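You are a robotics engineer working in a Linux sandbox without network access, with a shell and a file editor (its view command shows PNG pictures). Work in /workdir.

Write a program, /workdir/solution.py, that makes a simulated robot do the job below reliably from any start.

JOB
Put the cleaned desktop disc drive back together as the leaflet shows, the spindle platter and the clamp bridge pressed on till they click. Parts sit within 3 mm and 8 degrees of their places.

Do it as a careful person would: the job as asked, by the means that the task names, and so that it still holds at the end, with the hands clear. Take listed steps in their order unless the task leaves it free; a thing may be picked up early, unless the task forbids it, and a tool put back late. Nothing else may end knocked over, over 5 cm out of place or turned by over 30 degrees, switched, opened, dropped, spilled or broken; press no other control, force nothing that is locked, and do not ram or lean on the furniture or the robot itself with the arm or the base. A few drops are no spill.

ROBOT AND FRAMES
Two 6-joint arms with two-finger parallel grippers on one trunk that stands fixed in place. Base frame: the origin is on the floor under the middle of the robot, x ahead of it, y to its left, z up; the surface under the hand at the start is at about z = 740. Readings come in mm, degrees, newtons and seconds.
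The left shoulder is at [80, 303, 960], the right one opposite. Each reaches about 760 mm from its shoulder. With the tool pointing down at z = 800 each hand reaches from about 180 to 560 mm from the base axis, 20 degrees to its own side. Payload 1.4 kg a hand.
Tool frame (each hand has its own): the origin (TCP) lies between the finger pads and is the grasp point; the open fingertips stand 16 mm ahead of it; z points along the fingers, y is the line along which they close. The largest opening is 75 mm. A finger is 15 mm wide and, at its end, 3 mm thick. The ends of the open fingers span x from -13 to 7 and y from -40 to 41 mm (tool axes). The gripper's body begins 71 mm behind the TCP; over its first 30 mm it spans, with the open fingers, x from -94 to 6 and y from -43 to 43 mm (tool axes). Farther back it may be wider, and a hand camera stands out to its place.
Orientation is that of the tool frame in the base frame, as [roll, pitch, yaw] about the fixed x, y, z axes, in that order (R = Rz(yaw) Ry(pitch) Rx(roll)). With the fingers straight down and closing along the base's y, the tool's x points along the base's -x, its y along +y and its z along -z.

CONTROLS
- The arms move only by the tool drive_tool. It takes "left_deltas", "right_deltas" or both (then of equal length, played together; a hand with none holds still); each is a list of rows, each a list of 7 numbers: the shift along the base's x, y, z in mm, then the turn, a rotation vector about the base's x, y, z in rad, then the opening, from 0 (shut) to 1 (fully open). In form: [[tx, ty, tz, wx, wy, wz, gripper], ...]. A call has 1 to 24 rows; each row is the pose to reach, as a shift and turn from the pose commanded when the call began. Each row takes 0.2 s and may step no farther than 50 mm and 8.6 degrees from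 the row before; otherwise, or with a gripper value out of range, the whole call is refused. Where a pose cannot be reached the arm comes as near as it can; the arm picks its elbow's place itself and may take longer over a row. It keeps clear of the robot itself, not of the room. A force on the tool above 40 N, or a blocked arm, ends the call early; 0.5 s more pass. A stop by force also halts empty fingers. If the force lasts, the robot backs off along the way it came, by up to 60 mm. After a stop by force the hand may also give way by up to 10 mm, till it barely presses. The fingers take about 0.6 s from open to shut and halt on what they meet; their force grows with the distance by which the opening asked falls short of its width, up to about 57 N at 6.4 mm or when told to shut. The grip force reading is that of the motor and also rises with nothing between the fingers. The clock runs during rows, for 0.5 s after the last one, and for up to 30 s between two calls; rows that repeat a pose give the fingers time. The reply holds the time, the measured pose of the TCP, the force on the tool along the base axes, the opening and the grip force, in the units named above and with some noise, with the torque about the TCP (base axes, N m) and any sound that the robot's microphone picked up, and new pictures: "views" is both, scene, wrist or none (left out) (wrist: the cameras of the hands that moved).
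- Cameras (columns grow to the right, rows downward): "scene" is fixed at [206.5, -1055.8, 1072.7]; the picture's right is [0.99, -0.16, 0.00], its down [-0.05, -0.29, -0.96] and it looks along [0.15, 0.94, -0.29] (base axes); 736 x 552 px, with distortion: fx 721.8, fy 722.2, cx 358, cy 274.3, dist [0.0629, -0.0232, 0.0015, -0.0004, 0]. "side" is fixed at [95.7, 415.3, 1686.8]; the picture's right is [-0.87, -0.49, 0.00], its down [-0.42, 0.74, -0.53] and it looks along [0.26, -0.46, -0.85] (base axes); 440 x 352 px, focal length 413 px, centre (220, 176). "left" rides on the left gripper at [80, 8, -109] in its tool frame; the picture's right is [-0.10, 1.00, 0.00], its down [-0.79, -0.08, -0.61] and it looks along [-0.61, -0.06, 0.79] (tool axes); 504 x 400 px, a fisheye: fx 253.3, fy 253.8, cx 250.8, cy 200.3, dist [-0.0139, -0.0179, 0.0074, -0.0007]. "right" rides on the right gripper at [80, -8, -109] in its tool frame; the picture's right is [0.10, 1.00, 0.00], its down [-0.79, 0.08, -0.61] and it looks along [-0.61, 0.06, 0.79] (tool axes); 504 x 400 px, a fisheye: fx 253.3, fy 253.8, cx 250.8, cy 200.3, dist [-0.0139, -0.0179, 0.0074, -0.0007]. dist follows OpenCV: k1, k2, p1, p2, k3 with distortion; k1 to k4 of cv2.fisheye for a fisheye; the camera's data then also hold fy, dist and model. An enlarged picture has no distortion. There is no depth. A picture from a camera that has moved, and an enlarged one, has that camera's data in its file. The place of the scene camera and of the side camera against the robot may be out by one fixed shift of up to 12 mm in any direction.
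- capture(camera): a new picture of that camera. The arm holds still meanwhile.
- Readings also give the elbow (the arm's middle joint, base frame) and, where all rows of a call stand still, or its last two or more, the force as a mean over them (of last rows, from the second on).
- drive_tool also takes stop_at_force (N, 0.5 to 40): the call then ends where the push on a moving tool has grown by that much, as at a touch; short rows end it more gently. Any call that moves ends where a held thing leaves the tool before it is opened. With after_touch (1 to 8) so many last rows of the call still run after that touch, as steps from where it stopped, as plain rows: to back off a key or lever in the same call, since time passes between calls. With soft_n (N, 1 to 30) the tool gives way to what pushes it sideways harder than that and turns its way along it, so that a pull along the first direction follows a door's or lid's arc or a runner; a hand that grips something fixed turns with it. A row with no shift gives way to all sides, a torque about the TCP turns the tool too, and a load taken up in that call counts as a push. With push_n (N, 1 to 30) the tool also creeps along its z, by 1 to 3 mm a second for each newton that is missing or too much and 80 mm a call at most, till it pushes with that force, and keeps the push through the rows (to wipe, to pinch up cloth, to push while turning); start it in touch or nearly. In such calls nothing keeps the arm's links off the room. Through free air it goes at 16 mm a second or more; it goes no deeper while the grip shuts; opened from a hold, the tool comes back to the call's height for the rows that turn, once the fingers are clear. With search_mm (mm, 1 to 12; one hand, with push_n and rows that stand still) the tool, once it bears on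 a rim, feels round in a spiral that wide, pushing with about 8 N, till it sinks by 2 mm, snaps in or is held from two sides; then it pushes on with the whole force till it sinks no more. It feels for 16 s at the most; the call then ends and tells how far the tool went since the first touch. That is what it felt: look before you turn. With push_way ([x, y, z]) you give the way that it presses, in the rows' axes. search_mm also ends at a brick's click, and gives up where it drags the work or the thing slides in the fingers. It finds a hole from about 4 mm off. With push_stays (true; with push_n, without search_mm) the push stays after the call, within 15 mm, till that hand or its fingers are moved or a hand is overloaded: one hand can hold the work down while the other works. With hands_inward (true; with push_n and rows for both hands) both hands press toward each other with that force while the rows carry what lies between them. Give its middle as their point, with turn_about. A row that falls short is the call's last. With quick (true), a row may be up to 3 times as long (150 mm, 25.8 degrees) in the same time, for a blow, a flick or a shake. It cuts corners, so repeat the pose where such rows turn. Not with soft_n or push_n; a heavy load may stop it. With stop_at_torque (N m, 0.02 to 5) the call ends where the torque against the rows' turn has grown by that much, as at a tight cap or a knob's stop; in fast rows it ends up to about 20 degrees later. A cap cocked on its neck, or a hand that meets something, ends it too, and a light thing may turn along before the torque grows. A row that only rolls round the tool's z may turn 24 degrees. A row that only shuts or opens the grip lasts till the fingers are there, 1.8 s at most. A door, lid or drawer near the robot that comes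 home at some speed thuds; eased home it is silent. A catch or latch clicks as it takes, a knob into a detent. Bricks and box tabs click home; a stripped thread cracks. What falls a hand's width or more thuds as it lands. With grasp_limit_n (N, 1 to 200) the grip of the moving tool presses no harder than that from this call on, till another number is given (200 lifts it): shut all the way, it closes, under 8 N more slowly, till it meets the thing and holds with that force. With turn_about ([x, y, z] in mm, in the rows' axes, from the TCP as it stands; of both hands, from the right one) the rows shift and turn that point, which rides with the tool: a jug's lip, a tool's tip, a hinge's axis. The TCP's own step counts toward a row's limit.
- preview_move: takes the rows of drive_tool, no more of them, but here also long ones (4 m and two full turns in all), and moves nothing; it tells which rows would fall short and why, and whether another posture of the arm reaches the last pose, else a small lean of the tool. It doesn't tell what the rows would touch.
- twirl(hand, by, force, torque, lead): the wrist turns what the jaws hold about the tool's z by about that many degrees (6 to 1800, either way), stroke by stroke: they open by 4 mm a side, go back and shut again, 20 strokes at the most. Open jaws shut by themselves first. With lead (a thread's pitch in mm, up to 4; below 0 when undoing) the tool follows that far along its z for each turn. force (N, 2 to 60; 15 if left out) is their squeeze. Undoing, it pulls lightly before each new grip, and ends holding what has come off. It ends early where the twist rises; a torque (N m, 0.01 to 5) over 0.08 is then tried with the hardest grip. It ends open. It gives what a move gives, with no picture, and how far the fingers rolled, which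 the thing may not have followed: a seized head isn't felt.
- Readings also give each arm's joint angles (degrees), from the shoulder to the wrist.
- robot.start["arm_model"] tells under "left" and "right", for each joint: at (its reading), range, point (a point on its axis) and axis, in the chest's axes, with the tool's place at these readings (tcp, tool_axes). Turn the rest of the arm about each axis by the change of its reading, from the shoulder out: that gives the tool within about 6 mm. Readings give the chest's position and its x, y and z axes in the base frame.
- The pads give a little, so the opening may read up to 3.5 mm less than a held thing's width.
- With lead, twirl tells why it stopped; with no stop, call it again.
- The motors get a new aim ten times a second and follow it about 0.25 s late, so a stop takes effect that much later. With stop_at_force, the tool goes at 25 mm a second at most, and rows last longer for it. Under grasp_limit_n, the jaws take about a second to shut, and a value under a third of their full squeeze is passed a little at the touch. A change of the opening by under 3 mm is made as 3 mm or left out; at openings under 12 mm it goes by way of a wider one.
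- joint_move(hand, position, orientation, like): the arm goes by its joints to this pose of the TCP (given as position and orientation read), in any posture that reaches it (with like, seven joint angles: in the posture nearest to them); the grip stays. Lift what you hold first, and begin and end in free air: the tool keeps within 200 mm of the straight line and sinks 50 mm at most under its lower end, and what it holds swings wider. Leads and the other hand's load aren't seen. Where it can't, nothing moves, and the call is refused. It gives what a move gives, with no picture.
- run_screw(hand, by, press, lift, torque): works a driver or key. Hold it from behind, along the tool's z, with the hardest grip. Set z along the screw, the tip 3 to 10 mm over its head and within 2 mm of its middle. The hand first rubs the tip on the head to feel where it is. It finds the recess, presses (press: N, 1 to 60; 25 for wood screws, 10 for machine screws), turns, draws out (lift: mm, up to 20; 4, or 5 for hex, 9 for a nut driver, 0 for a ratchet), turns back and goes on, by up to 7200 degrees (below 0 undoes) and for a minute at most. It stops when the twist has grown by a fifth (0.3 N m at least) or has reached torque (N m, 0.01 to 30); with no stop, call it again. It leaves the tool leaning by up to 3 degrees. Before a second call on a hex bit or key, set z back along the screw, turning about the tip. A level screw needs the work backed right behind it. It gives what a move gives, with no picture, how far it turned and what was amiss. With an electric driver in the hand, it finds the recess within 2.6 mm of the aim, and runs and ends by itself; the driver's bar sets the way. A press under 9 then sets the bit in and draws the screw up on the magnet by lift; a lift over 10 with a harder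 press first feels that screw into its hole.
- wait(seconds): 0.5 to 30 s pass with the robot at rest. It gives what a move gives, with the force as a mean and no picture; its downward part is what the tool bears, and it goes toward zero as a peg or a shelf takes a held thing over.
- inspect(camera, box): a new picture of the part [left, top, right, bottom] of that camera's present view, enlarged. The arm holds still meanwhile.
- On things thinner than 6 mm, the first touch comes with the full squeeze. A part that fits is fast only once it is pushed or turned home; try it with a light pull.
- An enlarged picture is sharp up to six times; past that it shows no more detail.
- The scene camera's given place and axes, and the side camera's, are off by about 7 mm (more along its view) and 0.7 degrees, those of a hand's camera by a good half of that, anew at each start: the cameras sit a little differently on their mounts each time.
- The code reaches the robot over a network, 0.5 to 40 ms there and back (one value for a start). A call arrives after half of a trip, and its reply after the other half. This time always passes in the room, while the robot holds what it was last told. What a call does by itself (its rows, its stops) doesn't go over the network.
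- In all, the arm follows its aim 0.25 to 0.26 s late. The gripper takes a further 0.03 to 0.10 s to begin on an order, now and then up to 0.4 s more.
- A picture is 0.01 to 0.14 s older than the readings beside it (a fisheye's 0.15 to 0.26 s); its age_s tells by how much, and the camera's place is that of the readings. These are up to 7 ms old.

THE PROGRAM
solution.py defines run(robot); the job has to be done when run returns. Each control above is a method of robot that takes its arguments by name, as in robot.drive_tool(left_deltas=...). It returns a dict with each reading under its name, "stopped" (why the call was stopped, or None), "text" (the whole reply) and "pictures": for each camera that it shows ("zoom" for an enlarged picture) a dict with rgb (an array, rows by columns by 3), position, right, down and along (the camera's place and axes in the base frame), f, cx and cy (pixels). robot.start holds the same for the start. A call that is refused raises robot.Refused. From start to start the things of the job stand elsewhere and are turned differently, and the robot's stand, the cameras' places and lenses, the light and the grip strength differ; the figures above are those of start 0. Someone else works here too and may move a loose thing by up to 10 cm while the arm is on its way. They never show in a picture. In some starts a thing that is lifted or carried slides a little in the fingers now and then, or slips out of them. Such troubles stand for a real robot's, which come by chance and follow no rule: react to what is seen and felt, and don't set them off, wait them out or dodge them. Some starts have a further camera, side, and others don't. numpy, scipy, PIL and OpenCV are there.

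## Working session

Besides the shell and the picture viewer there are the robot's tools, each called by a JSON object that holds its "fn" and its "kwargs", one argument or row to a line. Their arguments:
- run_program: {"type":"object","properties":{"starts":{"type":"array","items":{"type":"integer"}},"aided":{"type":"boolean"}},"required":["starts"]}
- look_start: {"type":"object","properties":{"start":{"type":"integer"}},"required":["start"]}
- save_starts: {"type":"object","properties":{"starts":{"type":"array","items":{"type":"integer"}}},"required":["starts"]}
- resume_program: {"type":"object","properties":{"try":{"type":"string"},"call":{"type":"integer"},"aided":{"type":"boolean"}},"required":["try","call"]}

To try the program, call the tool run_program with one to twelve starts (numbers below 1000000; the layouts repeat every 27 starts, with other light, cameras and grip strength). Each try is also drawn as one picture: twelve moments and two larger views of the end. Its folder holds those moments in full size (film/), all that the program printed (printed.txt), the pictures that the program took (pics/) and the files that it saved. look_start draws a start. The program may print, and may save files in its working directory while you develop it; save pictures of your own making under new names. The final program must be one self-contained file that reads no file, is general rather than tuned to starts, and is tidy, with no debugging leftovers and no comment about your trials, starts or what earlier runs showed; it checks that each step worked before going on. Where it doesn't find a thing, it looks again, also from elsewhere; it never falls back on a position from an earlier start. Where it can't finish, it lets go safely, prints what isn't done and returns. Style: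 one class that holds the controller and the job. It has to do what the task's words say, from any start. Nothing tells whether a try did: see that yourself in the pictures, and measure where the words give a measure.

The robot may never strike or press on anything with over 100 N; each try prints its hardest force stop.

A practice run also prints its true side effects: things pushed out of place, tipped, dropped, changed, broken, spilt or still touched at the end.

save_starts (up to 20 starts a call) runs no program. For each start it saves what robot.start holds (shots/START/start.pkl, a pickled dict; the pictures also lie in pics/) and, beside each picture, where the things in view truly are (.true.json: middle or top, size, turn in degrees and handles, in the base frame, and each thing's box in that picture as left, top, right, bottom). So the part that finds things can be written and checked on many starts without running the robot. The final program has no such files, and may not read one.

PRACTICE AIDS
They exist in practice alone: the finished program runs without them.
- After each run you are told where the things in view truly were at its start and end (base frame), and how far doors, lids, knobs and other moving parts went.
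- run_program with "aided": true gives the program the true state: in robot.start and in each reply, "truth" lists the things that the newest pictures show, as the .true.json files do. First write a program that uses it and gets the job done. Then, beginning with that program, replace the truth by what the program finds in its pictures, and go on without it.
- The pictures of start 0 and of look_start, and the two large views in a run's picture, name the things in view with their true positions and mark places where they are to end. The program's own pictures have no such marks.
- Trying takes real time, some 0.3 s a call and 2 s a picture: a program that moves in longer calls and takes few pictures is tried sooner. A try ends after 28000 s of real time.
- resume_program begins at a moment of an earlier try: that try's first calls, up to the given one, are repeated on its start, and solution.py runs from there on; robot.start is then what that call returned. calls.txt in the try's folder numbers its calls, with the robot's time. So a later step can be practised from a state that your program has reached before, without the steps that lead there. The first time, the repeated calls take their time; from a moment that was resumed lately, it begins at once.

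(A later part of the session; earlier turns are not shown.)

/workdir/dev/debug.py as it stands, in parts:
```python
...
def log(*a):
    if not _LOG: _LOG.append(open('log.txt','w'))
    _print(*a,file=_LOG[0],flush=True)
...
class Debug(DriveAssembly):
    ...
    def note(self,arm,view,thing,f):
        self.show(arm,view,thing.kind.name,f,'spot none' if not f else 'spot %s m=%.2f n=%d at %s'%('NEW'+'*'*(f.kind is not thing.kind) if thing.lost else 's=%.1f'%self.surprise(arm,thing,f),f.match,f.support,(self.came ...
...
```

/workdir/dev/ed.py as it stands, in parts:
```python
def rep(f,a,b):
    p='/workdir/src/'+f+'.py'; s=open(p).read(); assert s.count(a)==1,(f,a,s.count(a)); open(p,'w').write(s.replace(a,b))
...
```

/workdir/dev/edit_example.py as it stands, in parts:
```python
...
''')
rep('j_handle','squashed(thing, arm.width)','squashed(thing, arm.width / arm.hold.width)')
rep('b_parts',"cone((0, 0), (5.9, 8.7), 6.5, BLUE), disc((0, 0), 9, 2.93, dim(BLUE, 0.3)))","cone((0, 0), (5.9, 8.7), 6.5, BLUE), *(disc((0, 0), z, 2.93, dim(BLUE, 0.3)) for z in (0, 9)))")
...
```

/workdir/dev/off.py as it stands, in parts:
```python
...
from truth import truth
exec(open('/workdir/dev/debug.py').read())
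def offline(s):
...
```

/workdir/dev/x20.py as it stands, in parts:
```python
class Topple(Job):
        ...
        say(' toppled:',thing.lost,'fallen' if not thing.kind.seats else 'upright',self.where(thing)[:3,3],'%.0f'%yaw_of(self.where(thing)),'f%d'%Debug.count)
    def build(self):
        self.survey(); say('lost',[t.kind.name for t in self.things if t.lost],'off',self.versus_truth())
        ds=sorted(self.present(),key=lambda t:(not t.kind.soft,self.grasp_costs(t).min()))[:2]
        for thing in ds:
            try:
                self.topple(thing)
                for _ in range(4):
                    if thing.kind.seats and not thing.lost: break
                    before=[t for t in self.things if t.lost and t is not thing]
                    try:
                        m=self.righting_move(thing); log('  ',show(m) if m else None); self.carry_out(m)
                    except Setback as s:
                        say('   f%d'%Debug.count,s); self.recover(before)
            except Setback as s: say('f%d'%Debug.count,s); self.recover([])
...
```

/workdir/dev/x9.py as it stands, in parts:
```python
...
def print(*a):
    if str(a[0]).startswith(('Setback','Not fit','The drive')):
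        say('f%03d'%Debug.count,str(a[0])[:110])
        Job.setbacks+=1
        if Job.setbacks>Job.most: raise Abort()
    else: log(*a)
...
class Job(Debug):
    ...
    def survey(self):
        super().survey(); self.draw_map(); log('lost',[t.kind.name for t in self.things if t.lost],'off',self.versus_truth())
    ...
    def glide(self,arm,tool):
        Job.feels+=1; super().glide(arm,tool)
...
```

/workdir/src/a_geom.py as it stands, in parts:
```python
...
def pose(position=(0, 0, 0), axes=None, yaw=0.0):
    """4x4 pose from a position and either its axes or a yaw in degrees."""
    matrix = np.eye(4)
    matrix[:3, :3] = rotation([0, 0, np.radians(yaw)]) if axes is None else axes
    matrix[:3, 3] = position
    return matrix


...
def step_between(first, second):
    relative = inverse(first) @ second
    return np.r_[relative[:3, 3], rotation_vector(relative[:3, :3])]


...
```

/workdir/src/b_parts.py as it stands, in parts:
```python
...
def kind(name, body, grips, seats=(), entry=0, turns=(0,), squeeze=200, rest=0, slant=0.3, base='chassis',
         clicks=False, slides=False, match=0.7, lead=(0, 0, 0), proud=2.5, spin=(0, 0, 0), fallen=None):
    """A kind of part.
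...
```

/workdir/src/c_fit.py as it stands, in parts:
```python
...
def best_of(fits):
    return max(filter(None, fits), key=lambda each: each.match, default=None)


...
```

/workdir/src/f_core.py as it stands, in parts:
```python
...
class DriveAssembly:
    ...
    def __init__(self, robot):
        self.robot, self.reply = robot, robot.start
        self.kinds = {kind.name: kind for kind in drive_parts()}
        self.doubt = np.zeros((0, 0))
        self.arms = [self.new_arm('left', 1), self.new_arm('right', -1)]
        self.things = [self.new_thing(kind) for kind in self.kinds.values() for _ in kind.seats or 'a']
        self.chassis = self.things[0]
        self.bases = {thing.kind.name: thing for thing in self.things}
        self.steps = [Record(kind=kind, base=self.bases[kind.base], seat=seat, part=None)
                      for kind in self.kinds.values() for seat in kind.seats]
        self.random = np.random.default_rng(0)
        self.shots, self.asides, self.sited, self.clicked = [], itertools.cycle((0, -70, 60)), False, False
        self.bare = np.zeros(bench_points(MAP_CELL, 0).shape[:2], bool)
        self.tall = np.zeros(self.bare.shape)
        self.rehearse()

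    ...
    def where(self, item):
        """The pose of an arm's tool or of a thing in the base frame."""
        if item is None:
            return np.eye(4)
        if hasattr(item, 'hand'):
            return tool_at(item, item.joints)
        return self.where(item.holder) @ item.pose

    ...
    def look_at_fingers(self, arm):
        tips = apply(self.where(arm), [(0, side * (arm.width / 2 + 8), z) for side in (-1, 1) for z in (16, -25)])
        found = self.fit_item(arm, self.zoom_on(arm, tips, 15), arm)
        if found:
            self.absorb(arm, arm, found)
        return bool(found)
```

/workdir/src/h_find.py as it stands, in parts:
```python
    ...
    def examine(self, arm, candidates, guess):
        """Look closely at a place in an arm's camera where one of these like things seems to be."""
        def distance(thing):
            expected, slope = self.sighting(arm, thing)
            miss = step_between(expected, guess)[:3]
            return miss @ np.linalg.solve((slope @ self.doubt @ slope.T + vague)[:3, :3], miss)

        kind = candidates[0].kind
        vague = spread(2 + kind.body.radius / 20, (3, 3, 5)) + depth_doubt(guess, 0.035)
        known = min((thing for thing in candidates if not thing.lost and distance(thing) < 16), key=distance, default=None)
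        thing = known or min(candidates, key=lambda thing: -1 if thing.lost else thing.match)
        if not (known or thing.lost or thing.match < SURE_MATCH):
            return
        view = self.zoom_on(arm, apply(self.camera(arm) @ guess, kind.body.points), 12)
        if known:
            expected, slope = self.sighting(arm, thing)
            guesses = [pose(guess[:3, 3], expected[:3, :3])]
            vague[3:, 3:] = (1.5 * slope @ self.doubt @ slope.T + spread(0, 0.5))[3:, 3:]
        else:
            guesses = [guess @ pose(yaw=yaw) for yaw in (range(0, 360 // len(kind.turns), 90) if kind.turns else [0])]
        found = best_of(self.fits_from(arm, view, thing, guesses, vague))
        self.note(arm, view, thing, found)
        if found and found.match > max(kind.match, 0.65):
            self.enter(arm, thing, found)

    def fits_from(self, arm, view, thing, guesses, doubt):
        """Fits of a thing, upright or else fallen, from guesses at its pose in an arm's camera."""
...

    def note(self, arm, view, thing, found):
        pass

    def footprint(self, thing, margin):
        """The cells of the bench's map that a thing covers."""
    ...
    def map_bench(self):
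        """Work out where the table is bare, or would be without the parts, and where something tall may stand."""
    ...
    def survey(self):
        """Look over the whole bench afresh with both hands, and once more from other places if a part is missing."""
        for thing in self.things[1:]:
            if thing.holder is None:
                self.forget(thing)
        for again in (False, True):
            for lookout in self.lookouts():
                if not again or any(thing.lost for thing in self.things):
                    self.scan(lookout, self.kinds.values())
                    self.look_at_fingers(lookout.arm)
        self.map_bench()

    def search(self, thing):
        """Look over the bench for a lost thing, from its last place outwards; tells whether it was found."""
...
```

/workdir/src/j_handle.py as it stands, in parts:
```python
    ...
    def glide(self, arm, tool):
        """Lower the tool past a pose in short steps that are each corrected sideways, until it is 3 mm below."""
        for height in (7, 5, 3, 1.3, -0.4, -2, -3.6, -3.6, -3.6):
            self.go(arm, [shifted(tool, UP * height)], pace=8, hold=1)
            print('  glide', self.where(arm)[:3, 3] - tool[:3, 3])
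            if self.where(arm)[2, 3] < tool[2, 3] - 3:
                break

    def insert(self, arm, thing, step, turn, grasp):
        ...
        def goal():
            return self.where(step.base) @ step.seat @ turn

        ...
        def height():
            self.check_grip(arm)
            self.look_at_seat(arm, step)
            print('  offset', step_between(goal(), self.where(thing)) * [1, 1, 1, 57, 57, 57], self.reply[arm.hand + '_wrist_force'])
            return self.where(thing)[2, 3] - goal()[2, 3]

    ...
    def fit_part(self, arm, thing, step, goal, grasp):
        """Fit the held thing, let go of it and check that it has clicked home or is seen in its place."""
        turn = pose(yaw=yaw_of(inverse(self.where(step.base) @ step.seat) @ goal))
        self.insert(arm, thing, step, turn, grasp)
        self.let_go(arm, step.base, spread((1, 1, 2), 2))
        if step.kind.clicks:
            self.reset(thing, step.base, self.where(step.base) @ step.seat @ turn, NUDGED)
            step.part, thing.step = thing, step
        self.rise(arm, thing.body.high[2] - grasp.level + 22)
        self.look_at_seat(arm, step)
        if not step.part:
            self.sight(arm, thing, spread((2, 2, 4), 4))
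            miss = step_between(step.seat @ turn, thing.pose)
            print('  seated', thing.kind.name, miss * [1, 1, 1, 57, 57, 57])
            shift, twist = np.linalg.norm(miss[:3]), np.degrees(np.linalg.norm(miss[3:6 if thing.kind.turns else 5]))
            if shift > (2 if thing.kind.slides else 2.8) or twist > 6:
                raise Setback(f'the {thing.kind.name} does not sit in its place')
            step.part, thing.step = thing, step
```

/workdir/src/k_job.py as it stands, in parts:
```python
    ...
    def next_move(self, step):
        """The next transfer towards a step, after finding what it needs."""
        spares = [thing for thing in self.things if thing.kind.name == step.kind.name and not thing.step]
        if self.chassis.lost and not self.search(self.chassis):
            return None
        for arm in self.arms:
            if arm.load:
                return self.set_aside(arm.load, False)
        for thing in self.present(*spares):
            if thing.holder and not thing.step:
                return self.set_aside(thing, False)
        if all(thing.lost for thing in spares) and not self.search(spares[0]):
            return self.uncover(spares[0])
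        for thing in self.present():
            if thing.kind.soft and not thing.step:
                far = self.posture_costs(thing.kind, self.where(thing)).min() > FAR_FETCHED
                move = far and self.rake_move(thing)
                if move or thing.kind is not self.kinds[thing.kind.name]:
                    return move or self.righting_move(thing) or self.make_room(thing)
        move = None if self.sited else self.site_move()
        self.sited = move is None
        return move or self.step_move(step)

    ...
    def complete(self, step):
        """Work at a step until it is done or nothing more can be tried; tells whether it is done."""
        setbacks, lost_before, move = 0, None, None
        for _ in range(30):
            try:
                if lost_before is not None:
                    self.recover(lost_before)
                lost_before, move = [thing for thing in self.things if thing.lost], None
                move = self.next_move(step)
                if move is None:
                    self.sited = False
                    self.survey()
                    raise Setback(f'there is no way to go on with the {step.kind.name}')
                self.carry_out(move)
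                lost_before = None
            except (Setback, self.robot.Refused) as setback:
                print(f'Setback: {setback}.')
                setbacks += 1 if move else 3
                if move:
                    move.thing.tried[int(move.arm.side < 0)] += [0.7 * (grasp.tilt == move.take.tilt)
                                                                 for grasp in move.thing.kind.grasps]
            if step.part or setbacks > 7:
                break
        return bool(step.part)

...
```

```bash
cd /workdir && cat dev/build.py dev/debug.py dev/x9.py dev/ed.py dev/l.sh dev/m.sh dev/p3.py
```

```text
import sys,glob
src=''.join(open(f).read() for f in sorted(glob.glob('/workdir/src/[a-z]_*.py')))
for extra in sys.argv[1:]: src+='\n\n'+open('/workdir/dev/'+extra+'.py').read()
open('/workdir/solution.py','w').write(src); compile(src,'solution.py','exec'); print(len(src.splitlines()),'lines')
import time, pickle
np.set_printoptions(precision=1,suppress=True,linewidth=190)
NAMES={'drive chassis':'chassis','controller board':'board','rubber damper':'damper','motor deck':'deck','laser pickup':'pickup','large gear':'white gear','small gear':'red gear','medium gear':'yellow gear','disc loader':'loader','clamp disc':'clamp','spindle platter':'platter','clamp bridge':'bridge'}
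def truth_pose(t):
    zc=t['centre'][2]-t['size'][2]/2 if t['tilt'] else t['foot_top_z'][0]
    return pose([t['centre'][0],t['centre'][1],zc],yaw=t['yaw'])
def fmt(e): return '%s %s'%(e[:3],np.degrees(e[3:]))
_LOG=[]
def log(*a):
    if not _LOG: _LOG.append(open('log.txt','w'))
    _print(*a,file=_LOG[0],flush=True)
_print=print
def say(*a): log(*a); _print(*a)

_fit=fit; _last=[None]
def fit(*a,**k):
    _last[0]=_fit(*a,**k); return _last[0]
class Debug(DriveAssembly):
    count=0; verbose=True; log=[]; t0=time.time(); save=True; calls=0
    def fit_item(self,arm,view,item,*a,**k):
        expected,slope=self.sighting(arm,item)
        r=super().fit_item(arm,view,item,*a,**k); f=_last[0]; name='fingers' if item is arm else item.kind.name
        self.show(arm,view,name,f,'none' if not f else 'm=%.2f n=%d s=%.1f %s%s'%(f.match,f.support,self.surprise(arm,item,f),fmt(step_between(expected,f.place)),'' if r else ' REJECT'))
        if f and Debug.keep: Debug.log.append(dict(n=Debug.count,hand=arm.hand,name=name,joints=arm.joints,place=f.place,information=f.information,match=f.match,expected=expected,f=view.f,centre=view.centre,held=getattr(item,'holder',None) is arm,scene=[(t.kind.name,inverse(self.camera(arm))@self.where(t)) for t in self.things if t is not item and not t.lost],tool=inverse(self.camera(arm))@self.where(arm),width=arm.width,jpg=cv2.imencode('.jpg',view.image[...,::-1].astype(np.uint8),[1,95])[1]))
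        return r
    keep=False
    def show(self,arm,view,name,f,text):
        Debug.count+=1
        if Debug.save:
            im=(255*(view.image[...,::-1]/255)**.75).astype(np.uint8).copy()
            if f:
                for p,m,w in zip(project(view,apply(f.place,f.edges.points)),f.miss,f.weight):
                    cv2.circle(im,tuple(np.rint(p*16).astype(int)),14,(0,255,0) if abs(m)<1 and w>0.05*f.weight.max() else (0,0,255),-1,cv2.LINE_AA,4)
            cv2.imwrite('f%03d_%s.jpg'%(Debug.count,name.replace(' ','')),im,[1,85])
        if self.verbose: log('   f%03d %s %s'%(Debug.count,arm.hand[0],name),text)
    def note(self,arm,view,thing,f):
        self.show(arm,view,thing.kind.name,f,'spot none' if not f else 'spot %s m=%.2f n=%d at %s'%('NEW'+'*'*(f.kind is not thing.kind) if thing.lost else 's=%.1f'%self.surprise(arm,thing,f),f.match,f.support,(self.camera(arm)@f.place)[:3,3]))
    entries=[]
    def enter(self,arm,thing,f):
        Debug.entries.append((arm.hand,arm.joints,self.things.index(thing),dict(place=f.place,information=f.information,pull=f.pull,bias=f.bias,match=f.match))); super().enter(arm,thing,f)
    def absorb(self,arm,item,f):
        if item is arm: Debug.entries.append((arm.hand,arm.joints,-1,dict(place=f.place,information=f.information,pull=f.pull,bias=f.bias,match=f.match)))
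        super().absorb(arm,item,f)
    def versus_truth(self):
        out=[]
        for t in self.robot.start.get('truth',[]):
            if t['name'] in NAMES:
                c=[x for x in self.named(NAMES[t['name']]) if not x.lost]; T=truth_pose(t)
                x=min(c,key=lambda x:np.linalg.norm(self.where(x)[:2,3]-T[:2,3]),default=None)
                if x is None: out.append(NAMES[t['name']]+' LOST'); continue
                d=self.where(x)[:3,3]-T[:3,3]; dy=(yaw_of(self.where(x))-t['yaw']+90*len(x.kind.turns or 'ab'))%180-90*len(x.kind.turns or 'ab') if 0 else ((yaw_of(self.where(x))-t['yaw']+180/len(x.kind.turns))%(360/len(x.kind.turns))-180/len(x.kind.turns) if x.kind.turns else 0)
                log('  truth',x.kind.name,d,'%.1f'%dy,'tilt %.1f/%s'%(tilt_of(self.where(x)),t['tilt']))
                if np.abs(d).max()>20 or abs(d[2])>4 or abs(dy)>4: out.append('%s %s %.0f'%(x.kind.name,d,dy))
        return out[:3]
    def send(self,arm,readings,*a,**k):
        r=super().send(arm,readings,*a,**k)
        extra=[l for l in self.reply['text'].split('\n') if not l.startswith(('left_','right_','chest','t:','left joints allow','right joints allow','stops so far','stopped in'))]
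        if extra or not r: log('   !',self.reply['stopped'],extra)
        return r
    def from_truth(self,truth=None):
        for t in truth or self.robot.start['truth']:
            if t['name'] in NAMES:
                x=next(x for x in self.named(NAMES[t['name']]) if x.lost); x.lost=False
                self.reset(x,None,truth_pose(t),spread((.5,.5,.3),(.3,.3,.5)) if not t['tilt'] else spread(3,6))
    def draw_map(self,name='map.png'):
        I=np.zeros((*self.bare.shape,3),np.uint8); I[self.bare]=(150,120,85); I[...,2]=np.maximum(I[...,2],np.minimum(255,(self.tall>0)*(100+self.tall/2)))
        for t in self.present(): I[self.footprint(t,TIGHT)]=t.kind.body.colours[0 if t.kind.name not in ('chassis',) and 'gear' not in t.kind.name else 1][::-1]
        cv2.imwrite(name,I[::-1,::-1])
    def state(self):
        return pickle.dumps({k:v for k,v in self.__dict__.items() if k not in('robot','reply')})
    def named(self,name): return [t for t in self.things if t.kind.name==name]
    def dump(self):
        if Debug.keep: pickle.dump(Debug.log,open('fits.pkl','wb'))
def show(m): return '%s %s%d w%d'%(m.thing.kind.name+'*'*(m.thing.kind.soft and not m.thing.kind.seats)+('/%d'%m.give.tilt)*(m.give.tilt!=m.take.tilt),m.arm.hand[0].upper(),m.take.tilt,m.take.width)+(' RAKE' if m.raked else ' SEAT' if m.step else ' >(%d,%d,%d)'%(*m.goal[:2,3],yaw_of(m.goal)))+' [%.1f]'%m.cost
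class Abort(BaseException): pass
def print(*a):
    if str(a[0]).startswith(('Setback','Not fit','The drive')):
        say('f%03d'%Debug.count,str(a[0])[:110])
        Job.setbacks+=1
        if Job.setbacks>Job.most: raise Abort()
    else: log(*a)
import io
class _P(pickle.Pickler):
    def persistent_id(s,o): return 'Thing' if o is Thing else o.name+'*'*(o.soft and not o.seats) if type(o) is Record and hasattr(o,'reliefs') else None
class _U(pickle.Unpickler):
    def persistent_load(s,p): return Thing if p=='Thing' else s.kinds[p[:-1]].fallen if p[-1]=='*' else s.kinds[p]
class Job(Debug):
    moves=0; feels=0; setbacks=0; most=9
    def dump_state(self):
        with open('state%d.pkl'%Job.calls,'wb') as f: _P(f).dump({k:v for k,v in self.__dict__.items() if k not in('robot','reply','shots','kinds','asides')})
    def load_state(self,path):
        u=_U(open(path,'rb')); u.kinds=self.kinds; self.__dict__.update(u.load())
        for t in self.things: t.body=t.kind.body; t.__dict__.setdefault('touched',False)
    def next_move(self,step):
        if STATES: self.dump_state()
        return super().next_move(step)
    def carry_out(self,m):
        Job.moves+=1; log('==',show(m),'t=%.0f real %.0f call %d'%(self.reply['t'],time.time()-Debug.t0,Job.calls)); super().carry_out(m)
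    def survey(self):
        super().survey(); self.draw_map(); log('lost',[t.kind.name for t in self.things if t.lost],'off',self.versus_truth())
    def pick(self,arm,th,g):
        super().pick(arm,th,g); log('  picked w %.1f F %.1f'%(arm.width,self.reply[arm.hand+'_grasp_force']),fmt(step_between(inverse(g.tool),th.pose)))
    def check_grip(self,arm):
        th=arm.load; b=th.pose; r=super().check_grip(arm); e=step_between(b,th.pose)
        if np.degrees(np.linalg.norm(e[3:5]))>4 or np.linalg.norm(e[:3])>3: log('  SLID',th.kind.name,fmt(e))
        return r
    def let_go(self,arm,holder,upset):
        if 'left the tool' in self.reply['text']: log('  SLIP',arm.load.kind.name,'at',self.where(arm.load)[:3,3])
        super().let_go(arm,holder,upset)
    def bear(self,arm,rest,force):
        r=super().bear(arm,rest,force); log('  bear',force,self.reply[arm.hand+'_wrist_force'],self.where(arm)[:3,3]-tool_at(arm,rest)[:3,3]); return r
    def glide(self,arm,tool):
        Job.feels+=1; super().glide(arm,tool)
    def set_fingers(self,arm,opening,force=200):
        super().set_fingers(arm,opening,force)
        if opening==0: log('  shut w %.1f F %.1f'%(arm.width,self.reply[arm.hand+'_grasp_force']))
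class Counting:
    def __init__(s,r): s.r=r
    def __getattr__(s,n):
        a=getattr(s.r,n)
        if n in('drive_tool','inspect','capture','wait'):
            def f(**k): Job.calls+=1; return a(**k)
            return f
        return a
STATES=True
def run(robot):
    j=Job(Counting(robot))
    try: j.build()
    except Abort: pass
    finally: j.dump(); say('moves',Job.moves,'plunges',Job.feels,'real %.0f cpu %.0f'%(time.time()-Debug.t0,time.process_time()))
def rep(f,a,b):
    p='/workdir/src/'+f+'.py'; s=open(p).read(); assert s.count(a)==1,(f,a,s.count(a)); open(p,'w').write(s.replace(a,b))
def between(f,a,b,new):
    p='/workdir/src/'+f+'.py'; s=open(p).read(); i=s.index(a); k=s.index(b,i) if b else len(s); open(p,'w').write(s[:i]+new+s[k:])
#!/bin/bash
# l.sh RUN_startS : events only
grep -n -E "^==|picked|   !|Setback|seated|offset|SLI" /workdir/runs/$1/log.txt | cut -c1-${2:-150}
#!/bin/bash
# m.sh run cols size n1 n2 ...
d=$(ls -d /workdir/runs/$1_start* 2>/dev/null | head -1); [ -d /workdir/runs/$1 ] && d=/workdir/runs/$1; c=$2; s=$3; shift 3; fs=""
for n in "$@"; do fs="$fs $(ls $d/f$(printf %03d $n)_*.jpg)"; done
python3 /workdir/dev/montage.py /workdir/view/a.png $c $s $s $fs
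exec(open('/workdir/dev/p2.py').read().split('for s in [int')[0])
def do2(j,m):
    if m.raked:
        m.raked.pose=shifted(m.raked.pose,65*unit((m.arm.links.base-m.goal[:3,3])*[1,1,0])); t=m.thing
        t.pose=inverse(m.take.tool); t.holder=m.arm; m.arm.load=t; m.arm.hold=m.take; m.arm.joints=joints_for(m.arm,shifted(m.goal@m.give.tool,UP*45))[0]
    else:
        if m.arm.load: m.arm.load=None
        m.thing.holder=None; do(j,m)
for s in [int(a) for a in sys.argv[1:]] or range(27):
    j=layout(s); j.sited=False; t0=time.time(); out=[]
    for t in j.things:
        if t.lost: t.lost=False; t.pose=j.free_places(t)[0]
    for st in j.steps:
        for k in range(14):
            m=j.next_move(st)
            if not m: out.append('FAIL-'+st.kind.name); break
            out.append(show(m)+('RAKE' if m.raked else '')+('l%d'%m.take.lever if m.thing.kind.name=='bridge' and m.take.lever else '')); do2(j,m)
            if st.part: break
        if not st.part: break
    print(s,'%.0fs'%(time.time()-t0),' '.join(out),flush=True)
```

```bash
cd /workdir && cat > /tmp/e1.py <<'EOF'
exec(open('/workdir/dev/ed.py').read())
rep('h_find',"""        self.note(arm, view, thing, found)
        if found and found.match > max(kind.match, 0.65):
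            self.enter""","""        if found and found.match > max(kind.match, 0.65):
            self.enter""")
rep('h_find',"""        self.note(arm, view, thing, found)
""","")
rep('h_find',"""    def note(self, arm, view, thing, found):
        pass

""","")
rep('j_handle',"""            print('  glide', self.where(arm)[:3, 3] - tool[:3, 3])
""","")
rep('j_handle',"""            print('  offset', step_between(goal(), self.where(thing)) * [1, 1, 1, 57, 57, 57], self.reply[arm.hand + '_wrist_force'])
""","")
rep('j_handle',"""            print('  seated', thing.kind.name, miss * [1, 1, 1, 57, 57, 57])
""","")
rep('k_job',"""        spares = [thing for thing in self.things if thing.kind.name == step.kind.name and not thing.step]
""","""        if not self.surveyed:
            self.survey()
        spares = [thing for thing in self.things if thing.kind.name == step.kind.name and not thing.step]
""")
rep('k_job',"""                    self.sited = False
                    self.survey()
""","""                    self.surveyed = self.sited = False
""")
rep('k_job',"""    def build(self):
        self.survey()
""","""    def build(self):
""")
rep('h_find',"""                    self.look_at_fingers(lookout.arm)
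        self.map_bench()
""","""                    self.look_at_fingers(lookout.arm)
        self.map_bench()
        self.surveyed = True
""")
rep('f_core',"""        self.shots, self.asides, self.sited, self.clicked = [], itertools.cycle((0, -70, 60)), False, False
""","""        self.shots, self.asides = [], itertools.cycle((0, -70, 60))
        self.surveyed = self.sited = self.clicked = False
""")
s=open('/workdir/dev/debug.py').read()
s=s.replace("    entries=[]\n","""    def fits_from(self,arm,view,thing,*a):
        r=super().fits_from(arm,view,thing,*a); self.note(arm,view,thing,best_of(r)); return r
    entries=[]
""")
open('/workdir/dev/debug.py','w').write(s)
s=open('/workdir/dev/x9.py').read()
s=s.replace("""        Job.feels+=1; super().glide(arm,tool)
""","""        Job.feels+=1; super().glide(arm,tool); log('  glide',self.where(arm)[:3,3]-tool[:3,3])
    def miss(self,step,th):
        return min((step_between(self.where(step.base)@step.seat@pose(yaw=t),self.where(th))*[1,1,1,57,57,57] for t in step.kind.turns or [0]),key=lambda e:abs(e[5]))
    def look_at_seat(self,arm,step,aside=0):
        r=super().look_at_seat(arm,step,aside)
        if arm.load: log('  offset',self.miss(step,arm.load),self.reply[arm.hand+'_wrist_force'])
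        return r
    def fit_part(self,arm,th,step,*a):
        super().fit_part(arm,th,step,*a); log('  seated',th.kind.name,self.miss(step,th))
""")
open('/workdir/dev/x9.py','w').write(s)
EOF
python3 /tmp/e1.py && cat dev/p2.py | head -40; cat src/a_geom.py src/b_parts.py
```

```text
exec(open('/workdir/dev/lay.py').read())
ims=[]; V='-v' in sys.argv
def show(m): return '%s%s%d'%(m.thing.kind.name[:3],m.arm.hand[0].upper(),m.take.tilt)+('' if m.step else '>(%d,%d%s)'%(*m.goal[:2,3],',%d'%yaw_of(m.goal) if m.thing.kind.turns else ''))+('[%.0f]'%m.cost if m.cost>5 else '')
def do(j,m):
    t=m.thing
    if m.step: t.holder=m.step.base; t.pose=inverse(j.where(t.holder))@m.goal; t.step=m.step; m.step.part=t
    else: t.pose=m.goal
for s in [int(a) for a in sys.argv[1:] if a!='-v'] or range(27):
    j=layout(s); t0=time.time(); out=[]
    for k in range(8):
        m=j.site_move()
        if not m: break
        out.append(show(m)); do(j,m)
    t1=time.time(); I=picture(j); cv2.putText(I,str(s),(3,14),0,.5,(255,255,255),1); ims.append(I); out.append('|%.0f|'%j.outlook(j.where(j.chassis)[None])[0])
    for st in j.steps:
        for k in range(6):
            m=j.step_move(st)
            if not m: out.append('FAIL-'+st.kind.name); break
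            out.append(show(m)); do(j,m)
            if st.part: break
        if not st.part:
            t=next(t for t in j.things if t.kind is st.kind and not t.step); t.holder=st.base; t.pose=st.seat; t.step=st; st.part=t; t.lost=False
    print(s,'%.0f+%.0fs'%(t1-t0,time.time()-t1),' '.join(out),flush=True)
sheet(ims,'/workdir/view/p%s.png'%sys.argv[1])
import contextlib
import functools
import itertools
from types import SimpleNamespace as Record

import cv2
import numpy as np
from scipy import ndimage
from scipy.linalg import block_diag
from scipy.spatial.transform import Rotation


# ---------------------------------------------------------------- rigid poses

def rotation(vector):
    return cv2.Rodrigues(np.asarray(vector, float))[0]


def rotation_vector(matrix):
    if np.trace(matrix) > 2.999:
        skew = matrix - matrix.T
        return np.array([skew[2, 1], skew[0, 2], skew[1, 0]]) / 2
    return Rotation.from_matrix(matrix).as_rotvec()


def pose(position=(0, 0, 0), axes=None, yaw=0.0):
    """4x4 pose from a position and either its axes or a yaw in degrees."""
    matrix = np.eye(4)
    matrix[:3, :3] = rotation([0, 0, np.radians(yaw)]) if axes is None else axes
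    matrix[:3, 3] = position
    return matrix


def inverse(matrix):
    return pose(-matrix[:3, :3].T @ matrix[:3, 3], matrix[:3, :3].T)


def apply(matrix, points):
    return np.asarray(points, float) @ matrix[:3, :3].T + matrix[:3, 3]


def nudged(matrix, step):
    """The pose shifted and turned by a 6-vector given in its own axes."""
    return matrix @ pose(step[:3], rotation(step[3:]))


def step_between(first, second):
    relative = inverse(first) @ second
    return np.r_[relative[:3, 3], rotation_vector(relative[:3, :3])]


def shifted(matrix, shift):
    return pose(matrix[:3, 3] + shift, matrix[:3, :3])


def yaw_of(matrix):
    return np.degrees(np.arctan2(matrix[1, 0], matrix[0, 0]))


def tilt_of(matrix):
    return np.degrees(np.arccos(np.clip(matrix[2, 2], -1, 1)))


def unit(vectors):
    return vectors / (np.linalg.norm(vectors, axis=-1, keepdims=True) + 1e-12)


def spread(shift, turn):
    """Pose covariance from standard deviations in mm and degrees."""
    return np.diag(np.r_[np.ones(3) * shift, np.ones(3) * np.radians(turn)] ** 2)


# ---------------------------------------------------------------- solid models

BLOCK_EDGES = np.array([(0, 1), (1, 2), (2, 3), (3, 0), (4, 5), (5, 6), (6, 7), (7, 4),
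                        (0, 4), (1, 5), (2, 6), (3, 7)])
BLOCK_FACES = np.array([(0, 3, 2), (4, 5, 6), (0, 1, 5), (1, 2, 6), (2, 3, 7), (3, 0, 4)])


def block(x, y, z, colour, top_x=None, top_y=None, frame=np.eye(4), edges=True):
    """A box, tapered where its top face has a span of its own."""
    def face(xs, ys, height):
        (x0, x1), (y0, y1) = sorted(xs), sorted(ys)
        return [(x0, y0, height), (x1, y0, height), (x1, y1, height), (x0, y1, height)]
    corners = face(x, y, z[0]) + face(top_x or x, top_y or y, z[1])
    return Record(corners=apply(frame, corners), colour=colour, edges=edges)


def cone(centre, z, radius, colour, top=None, edges=True):
    """An upright cylinder, or a cone where its top has a radius of its own."""
    shape = (*centre, *z, radius, radius if top is None else top)
    return Record(shape=shape, colour=colour, edges=edges)


def disc(centre, z, radius, colour):
    """A painted circle or the mouth of a hole."""
    return cone(centre, (z - 0.02, z + 0.02), radius, colour)


def model(*solids, grain=0.0, window=None):
    """Solids made ready for ray casting.

    grain: the pitch of any teeth on their edges; window: the corners of a cut through the round ones.
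    """
    blocks = [s for s in solids if hasattr(s, 'corners')]
    cones = [s for s in solids if hasattr(s, 'shape')]
    corners = np.array([s.corners for s in blocks]).reshape(-1, 8, 3)
    a, b, c = (corners[:, BLOCK_FACES[:, i]] for i in range(3))
    normals = unit(np.cross(b - a, c - b))
    shapes = np.array([s.shape for s in cones], float).reshape(-1, 6)
    points = [corners.reshape(-1, 3)]
    for x, y, z0, z1, r0, r1 in shapes:
        points.append([(x + r * np.cos(t), y + r * np.sin(t), z)
                       for z, r in ((z0, r0), (z1, r1)) for t in np.arange(12) * np.pi / 6])
    return warped(Record(
        normals=normals, offsets=(normals * a).sum(-1), shapes=shapes, points=np.vstack(points), warp=np.eye(4),
        colours=np.array([s.colour for s in blocks + cones], float), outlined=shapes[[s.edges for s in cones]],
        segments=corners[[s.edges for s in blocks]][:, BLOCK_EDGES].reshape(-1, 2, 3),
        grain=grain, window=window, vagueness=0.04 + 0.04 * grain), np.eye(4))


def warped(body, warp, **changes):
    """A model moved or squashed by an affine map."""
    points, warp = apply(warp, body.points), warp @ body.warp
    low, high = points.min(0), points.max(0)
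    changes.update(warp=warp, unwarp=np.linalg.inv(warp), points=points, low=low, high=high, centre=(low + high) / 2,
                   radius=np.linalg.norm(points - (low + high) / 2, axis=1).max())
    return Record(**{**vars(body), **changes})


def cast_on_model(body, origin, rays):
    """Distance, solid and surface normal where unit rays first meet a model."""
    origin, rays = apply(body.unwarp, origin), rays @ body.unwarp[:3, :3].T
    index, distances = np.arange(len(rays)), []
    with np.errstate(divide='ignore', invalid='ignore'):
        if len(body.normals):
            slope = (body.normals.reshape(-1, 3) @ rays.T).reshape(-1, 6, len(rays))
            reach = (body.offsets - body.normals @ origin)[:, :, None] / slope
            entry = np.where(slope < 0, reach, -np.inf)
            enter, leave = entry.max(1), np.where(slope >= 0, reach, np.inf).min(1)
            distances.append(np.where((enter < leave) & (enter > 0), enter, np.inf))
        if len(body.shapes):
            x, y, z0, z1, r0, r1 = body.shapes.T[:, :, None]
            taper = (r1 - r0) / (z1 - z0)
            ox, oy, radius = origin[0] - x, origin[1] - y, r0 + taper * (origin[2] - z0)
            a = rays[:, 0] ** 2 + rays[:, 1] ** 2 - (taper * rays[:, 2]) ** 2
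            b = ox * rays[:, 0] + oy * rays[:, 1] - radius * taper * rays[:, 2]
            c = ox ** 2 + oy ** 2 - radius ** 2
            ta, tb = (z0 - origin[2]) / rays[:, 2], (z1 - origin[2]) / rays[:, 2]
            near, far = np.minimum(ta, tb), np.maximum(ta, tb)
            on_cap = (a * near + 2 * b) * near + c <= 0
            side = (-b - np.sqrt(b * b - a * c)) / a
            hit = np.where(on_cap, near, np.where((side > near) & (side < far), side, np.inf))
            if body.window:
                spots = origin[:2] + hit[..., None] * rays[:, :2]
                hit[((spots > body.window[0]) & (spots < body.window[1])).all(2)] = np.inf
            distances.append(np.where(hit > 0, hit, np.inf))
    distances = np.vstack(distances)
    solid = distances.argmin(0)
    distance = distances[solid, index]
    normals = np.zeros((len(rays), 3))
    on_block = (solid < len(body.normals)) & np.isfinite(distance)
    if on_block.any():
        k = solid[on_block]
        normals[on_block] = body.normals[k, entry[k, :, index[on_block]].argmax(1)]
    on_cone = (solid >= len(body.normals)) & np.isfinite(distance)
    if on_cone.any():
        k = solid[on_cone] - len(body.normals)
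        outward = unit((origin + rays[on_cone] * distance[on_cone, None])[:, :2] - body.shapes[k, :2])
        normals[on_cone] = np.where(on_cap[k, index[on_cone], None],
                                    -np.sign(rays[on_cone, 2:]) * [0, 0, 1],
                                    unit(np.c_[outward, -taper[k, 0]]))
    return distance, solid, normals @ body.warp[:3, :3].T


def cast(scene, rays):
    """Distance, log colour and owner seen along rays; scene = [(model, pose in the camera)]."""
    distance = np.full(len(rays), np.inf)
    colour = np.tile(np.array(TABLE_BLUE, float), (len(rays), 1))
    owner = np.full(len(rays), -1)
    for number, (body, place) in enumerate(scene):
        centre = apply(place, body.centre)
        near = np.flatnonzero(centre @ centre - (rays @ centre) ** 2 < (body.radius + 1) ** 2)
        if len(near):
            found, solid, normals = cast_on_model(body, inverse(place)[:3, 3], rays[near] @ place[:3, :3])
            front = found < distance[near]
            shade = 0.6 + 0.4 * np.abs(normals[front, 2:])
            distance[near[front]] = found[front]
            colour[near[front]] = body.colours[solid[front]] * shade
            owner[near[front]] = number
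    return distance, np.log(colour + DARK_LEVEL), owner


def outline(body, eye, spacing):
    """Points and tangents on every edge and silhouette line of a model seen from eye."""
    eye, segments, points, tangents = apply(body.unwarp, eye), [body.segments], [], []
    for x, y, z0, z1, r0, r1 in body.outlined:
        for z, r in ((z1, r1), (z0, r0))[:1 + (z1 - z0 > 0.1)]:
            count = int(max(2 * np.pi * r / spacing, 4 * r ** 0.5))
            angle = (np.arange(count) + 0.5) * 2 * np.pi / max(count, 1)
            points.append(np.c_[x + r * np.cos(angle), y + r * np.sin(angle), np.full(count, z)])
            tangents.append(np.c_[-np.sin(angle), np.cos(angle), np.zeros(count)])
        ratio = (r0 + (r1 - r0) / (z1 - z0) * (eye[2] - z0)) / (np.hypot(eye[0] - x, eye[1] - y) + 1e-9)
        if z1 - z0 > 0.5 and abs(ratio) < 1:
            for angle in np.arctan2(eye[1] - y, eye[0] - x) + np.arccos(ratio) * np.array([-1, 1]):
                segments.append([[(x + r * np.cos(angle), y + r * np.sin(angle), z)
                                  for z, r in ((z0, r0), (z1, r1))]])
    segments = np.vstack(segments)
    run = segments[:, 1] - segments[:, 0]
    counts = np.floor(np.linalg.norm(run, axis=1) / spacing + 0.63).astype(int)
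    which = np.repeat(np.arange(len(run)), counts)
    along = (np.arange(len(which)) - np.repeat(np.cumsum(counts) - counts, counts) + 0.5) / counts[which]
    points.append(segments[which, 0] + run[which] * along[:, None])
    tangents.append(unit(run[which]))
    return apply(body.warp, np.vstack(points)), np.vstack(tangents) @ body.warp[:3, :3].T


# ---------------------------------------------------------------- the drive's parts
# Lengths are in mm. Each model stands on its origin; the chassis has its gears towards -y.

TABLE_Z = 740.0
TABLE_BLUE, PINK = (85, 120, 150), (165, 100, 112)
BLACK, DARK, HOLE = (42, 42, 43), (56, 56, 57), (40, 52, 64)
GREY, STEEL, WHITE, BEIGE = (105, 110, 114), (150, 153, 156), (200, 204, 195), (172, 172, 152)
RED, ORANGE, YELLOW, GOLD = (175, 50, 48), (195, 105, 35), (195, 165, 40), (175, 140, 60)
GREEN, BLUE, LENS = (45, 105, 62), (35, 75, 150), (70, 150, 205)

POSTS = [(x, y) for y in (62, -22) for x in (-38, 38)]
GEARS = {'yellow gear': (24, 14, YELLOW), 'red gear': (-2, 10, RED), 'white gear': (-32, 18, WHITE)}
GEAR_ROW, SPINDLE_ROW = -58.1, -8


def dim(colour, share):
    return tuple(share * np.array(colour))


def pin(centre, foot, shoulder, tip, radius, colour):
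    return [cone(centre, (foot, shoulder), radius, colour),
            cone(centre, (shoulder, tip), radius, colour, top=0.3 * radius)]


def chassis_model():
    solids = [block((-73, 73), (-85, 85), (0.6, 3), STEEL),
              block((-58.2, 58.2), (-85, -82.2), (3, 25.6), BLACK),
              block((-73, 73), (82, 85), (3, 30.7), BLACK),
              block((-73, 73), (82, 85), (30.7, 33.6), BLACK, top_y=(84.8, 85))]
    for side in (-1, 1):
        solids.append(block((side * 58.2, side * 73), (-85, 82), (3, 26.4), BLACK))
        for span, top in (((-76.1, -62.1), 33.7), ((-28.1, 12), 36.6), ((60, 76), 33.7)):
            solids += [block((side * 65.1, side * 73), span, (26.4, top - 3.5), BLACK),
                       block((side * 65.1, side * 73), span, (top - 3.5, top), BLACK,
                             top_x=(side * 66.8, side * 73))]
        solids += pin((side * 69.5, SPINDLE_ROW), 36.6, 40.6, 43.8, 1.7, STEEL)
        solids.append(block((side * 12, side * 24), (-8, 46), (3, 3.3), DARK))
        solids += pin((side * 20, 40), 3.3, 7.6, 11.4, 1.7, BLACK)
    for post in POSTS:
        solids += [cone(post, (3, 3.6), 5.45, BLACK)] + pin(post, 3.6, 16.4, 21.3, 2.5, BLACK)
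    for x, radius, colour in GEARS.values():
        centre = (x, GEAR_ROW)
        solids += [disc(centre, 3.02, 0.91 * radius, colour), cone(centre, (3, 3.6), 4.9, BLACK)]
        solids += pin(centre, 3.6, 17.7, 21.8, 2.0, GREY)
    return model(*solids)


def board_model():
    solids = [block((-26.8, 26.8), (-29.8, 29.8), (0, 1.6), GREEN), block((-13, 13), (-8, 6), (1.6, 8), WHITE),
              block((-9, 9), (14.1, 24.9), (1.6, 3), BLACK), block((-8, 8), (-26, -12), (1.6, 3), BLACK)]
    for x in (-20, 20):
        solids += [disc((x, 20), 1.8, 4.5, WHITE), disc((x, 20), 1.83, 2.3, HOLE)]
    return model(*solids)


def damper_model():
    return model(cone((0, 0), (0.2, 3.1), 6.5, BLUE), cone((0, 0), (3.1, 5.9), 5.5, BLUE, edges=False),
                 cone((0, 0), (5.9, 8.7), 6.5, BLUE), *(disc((0, 0), z, 2.93, dim(BLUE, 0.3)) for z in (0, 9)))


def gear_model(radius, colour):
    teeth = np.add(dim(colour, 0.5), dim(TABLE_BLUE, 0.4))
    return model(cone((0, 0), (0, 5), radius + 1.55, teeth), disc((0, 0), 5, radius + 0.1, colour),
                 cone((0, 0), (5, 14.7), 6.5, colour), disc((0, 0), 15, 2.35, dim(colour, 0.25)), grain=3.3)


def deck_model():
    solids = [block((-47.8, 47.8), (-50.8, 50.8), (0.6, 1.2), STEEL),
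              cone((0, -27), (1.2, 8.75), 13, dim(STEEL, 0.75)), *pin((0, -27), 8.75, 14.3, 16.2, 1.5, STEEL),
              block((-14, 14), (-4, 40), (1.2, 1.4), DARK),
              block((-22, 22), (-7.9, -5), (1.2, 6.55), BLACK), block((-22, 22), (41.1, 44), (1.2, 6.55), BLACK)]
    solids += [disc((x, y - 19), 1.2, 3.26, HOLE) for x, y in POSTS]
    solids += [block((x - 1.4, x + 1.4), (-5, 41.1), (3, 5.6), STEEL, edges=False) for x in (-17, 17)]
    return model(*solids)


def platter_model():
    return model(cone((0, 0), (0, 7), 14, dim(BLACK, 0.8), edges=False), disc((0, 0), 0.1, 14, dim(BLACK, 0.8)),
                 disc((0, 0), 7.2, 13.64, dim(GREY, 0.8)), disc((0, 0), 7.25, 10.45, BLACK),
                 cone((0, 0), (8.4, 11), 7.33, GOLD, top=5))


def pickup_model():
    return model(block((-22, 22), (-11, 11), (3.6, 8.6), GREY),
                 block((-13.5, 13.5), (-10.9, 10.9), (0, 3.6), GREY, top_x=(-15, 15), edges=False),
                 block((-7.05, 7.05), (-7.05, 7.05), (8.6, 9.55), BLACK), disc((0, 0), 9.7, 2.83, LENS),
                 block((11.1, 21.7), (-9.1, 9.1), (8.6, 9.1), ORANGE))


def loader_model():
    plate, (left, right), (front, rear) = (7.4, 13), (-25.8, 25.8), (-29.35, 68.05)
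    rings = [disc((0, -3.5), 13 + 0.03 * layer, radius, dim(BEIGE, shade))
             for layer, (radius, shade) in enumerate([(61.4, 0.7), (60.5, 0.93), (41.1, 0.75), (40.5, 0.93)])]
    return model(block((-63.85, 63.85), (-84.35, -81.05), (0.8, 18.9), BEIGE),
                 block((left, right), (-81.05, front), plate, BEIGE), block((left, right), (rear, 85), plate, BEIGE),
                 block((-64, left), (-81.05, 85), plate, BEIGE), block((right, 64), (-81.05, 85), plate, BEIGE),
                 *rings, window=((left, front), (right, rear)))


def bridge_model():
    solids = [block((-73, 73), (-20, 20), (1.2, 1.5), STEEL), disc((0, 0), 1.5, 13.95, dim(PINK, 0.8))]
    for side in (-1, 1):
        solids += [block((-61.9, 61.9), (side * 18.55, side * 20), (1.5, 7.25), STEEL),
                   disc((side * 69.45, 0), 1.5, 2.4, HOLE)]
    return model(*solids)


def clamp_model():
    return model(cone((0, 0), (0, 3.6), 11, GREY, top=13, edges=False), cone((0, 0), (3.6, 11.1), 16.5, ORANGE),
                 cone((0, 0), (11.1, 12.1), 16.5, ORANGE, top=15.7), disc((0, 0), 12.1, 6, dim(STEEL, 0.85)))


def gripper_model(opening):
    """The fingers and their carriage in the tool's frame."""
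    solids = [block((-94, 6.5), (-43, 43), (-101, -56), DARK, edges=False)]
    sections = [(16, -5.7, 2.9), (-10, -24.4, 7.4), (-30, -38.8, 15.4), (-56, -94, 22)]
    for side, ((z1, x1, t1), (z0, x0, t0)) in itertools.product((-1, 1), zip(sections, sections[1:])):
        inner = side * opening / 2
        solids.append(block((x0, 6.5), (inner, inner + side * t0), (z0, z1), DARK,
                            top_x=(x1, 6.5), top_y=(inner, inner + side * t1), edges=z0 > -50))
    return model(*solids)


def grip(point, across, width, cost=0.0):
    """Where the fingertips reach down to, the yaw of their closing line and the width they meet."""
    return Record(point=np.array(point, float), across=across, width=width, cost=cost)


def kind(name, body, grips, seats=(), entry=0, turns=(0,), squeeze=200, rest=0, slant=0.3, base='chassis',
         clicks=False, slides=False, match=0.7, lead=(0, 0, 0), proud=2.5, spin=(0, 0, 0), fallen=None):
    """A kind of part.

    seats: its places on the base part; entry: the height over a seat at which it is still free;
    turns: the yaws at which it looks the same, None if round; rest: the height of its pad, if any;
    slant: how far from level it may lie; squeeze: the force in N that it is gripped with, at most;
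    match: the least share of its edges that a picture must show; lead: its offset on the way in;
    proud: how high over its seat it may stay until it is let go; slides: nothing holds it to its place;
    spin: the axis about which it is round, if not the upright one; fallen: its kind when it lies on its side.
    """
    reliefs = reliefs_of(body)
    grasps, families = grasps_of(grips, reliefs, 180 if turns else 12)
    return Record(name=name, body=body, reliefs=reliefs, grasps=grasps, families=families,
                  seats=[pose(seat) for seat in seats], entry=entry, turns=turns, squeeze=squeeze, soft=squeeze < 20,
                  rest=rest, slant=slant, base=base, clicks=clicks, slides=slides, match=match, proud=proud,
                  lead=np.array(lead, float), lie=spread((0, 0, 5 if rest else 0.3), (slant, slant, 0)),
                  spin=np.array(spin if turns else (0, 0, 1)), fallen=fallen)


def drive_parts():
    """The chassis and then the kinds of part in the leaflet's order."""
    walls = [grip((x, y, 11), 0, 14.8, cost=abs(y) / 60) for x in (-65.6, 65.6) for y in (-42, 0, 36)]
    walls += [grip((0, y, 11), 90, 3, cost=1.0) for y in (-83.6, 83.5)]
    socket = [grip((x, -1, 3.6), 90, 14, cost=0.3 + abs(x) / 8) for x in (0, -8, 8)]
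    motor = [grip((0, -27, 2.4), across, 26, cost=0.3 * bool(across)) for across in (0, 25, -25, 50, -50)]
    frame = [grip((x, 18, 2.4), 90, 52, cost=0.5 + abs(x) / 50) for x in (0, -14, 14)]
    strips = [grip((x, y, 8.6), 0, 38.2, cost=0.4) for x in (-44.9, 44.9) for y in (-15, 36)]
    gears = [kind(name, gear_model(radius, colour), [grip((0, 0, 6.8), 0, 13)], [(x, GEAR_ROW, 3.6)],
                  entry=18.2, turns=None, squeeze=25, match=0.5, proud=7) for name, (x, radius, colour) in GEARS.items()]
    on_side = kind('damper', warped(damper_model(), pose((0, 4.45, 6.5), rotation([np.pi / 2, 0, 0]))),
                   [grip((0, 0, 2.5), 0, 13), grip((0, 0, 3.5), 90, 9, cost=1.0)],
                   turns=(0, 180), squeeze=12, match=0.55, spin=(0, 1, 0))
    return [
        kind('chassis', chassis_model(), walls),
        kind('board', board_model(), [grip((0, -1, 2.8), 0, 26), *socket],
             [(0, 20, 3.3)], entry=8.1, rest=9, slant=1.5),
        kind('damper', damper_model(), [grip((0, 0, 2.5), 0, 13)], [(x, y, 3.6) for x, y in POSTS],
             entry=17.7, turns=None, squeeze=12, match=0.55, proud=7, fallen=on_side),
        *gears,
        kind('deck', deck_model(), motor + frame + [grip((0, -6.5, 2.4), 0, 44, cost=0.8)],
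             [(0, 19, 12.6)], entry=8.7, rest=4, slant=5),
        kind('platter', platter_model(), [grip((0, 0, 2.2), 0, 28)], [(0, -27, 9.5)],
             entry=6.7, turns=None, base='deck', clicks=True, match=0.65),
        kind('pickup', pickup_model(), [grip((0, 0, 2.5), 90, 22), grip((0, 0, 4.4), 0, 44, cost=0.5)],
             [(0, 18.1, 1.4)], entry=4.7, base='deck', slides=True),
        kind('loader', loader_model(), [grip((0, -56.85, 8.6), 90, 55), grip((0, 76.5, 8.6), 90, 17, cost=0.6), *strips],
             [(0, -4.3, 19.3)], entry=10.5, rest=7, slant=1.5, lead=(0, -1.5, 0)),
        kind('bridge', bridge_model(), [grip((x, 0, 1.5), 90, 40, cost=abs(x) ** 0.5 / 5) for x in (0, -25, 25, -50, 50)],
             [(0, SPINDLE_ROW, 36.6)], entry=7.2, turns=(0, 180), rest=9, slant=1.5, clicks=True),
        kind('clamp', clamp_model(), [grip((0, 0, 5.5), 0, 33)], [(0, 0, -2.1)],
             entry=6, turns=None, base='bridge', proud=3.5),
    ]
```

```bash
cd /workdir && export OMP_NUM_THREADS=1 OPENBLAS_NUM_THREADS=1 && sed -i 's/j.sited=False; t0/j.sited=False; j.surveyed=True; t0/' dev/p3.py && python3 dev/build.py debug x9 && (timeout 500 python3 dev/p3.py $(seq 0 13) > /tmp/pa.txt 2>&1 & timeout 500 python3 dev/p3.py $(seq 14 26) > /tmp/pb.txt 2>&1; wait); cat /tmp/pa.txt /tmp/pb.txt | awk '{print $1,$2,NF-2, (/FAIL/?"FAIL":""), (/RAKE/?"RAKE":"")}' | tr '\n' ';'; grep -h -E "Error|Trace" /tmp/pa.txt /tmp/pb.txt | head
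```

```text
2170 lines
0 4s 16  ;1 21s 18  ;2 16s 16  ;3 10s 16  ;4 16s 18  ;5 22s 17  ;6 18s 22  RAKE;7 15s 16  ;8 9s 15  ;9 22s 18  ;10 17s 18  ;11 17s 21  ;12 9s 16  ;13 17s 18  ;14 21s 17  ;15 28s 19  ;16 16s 17  ;17 9s 17  ;18 16s 19  ;19 14s 17  ;20 9s 17  ;21 9s 15  ;22 16s 17  ;23 22s 18  ;24 16s 17  ;25 10s 16  ;26 9s 15  ;
```

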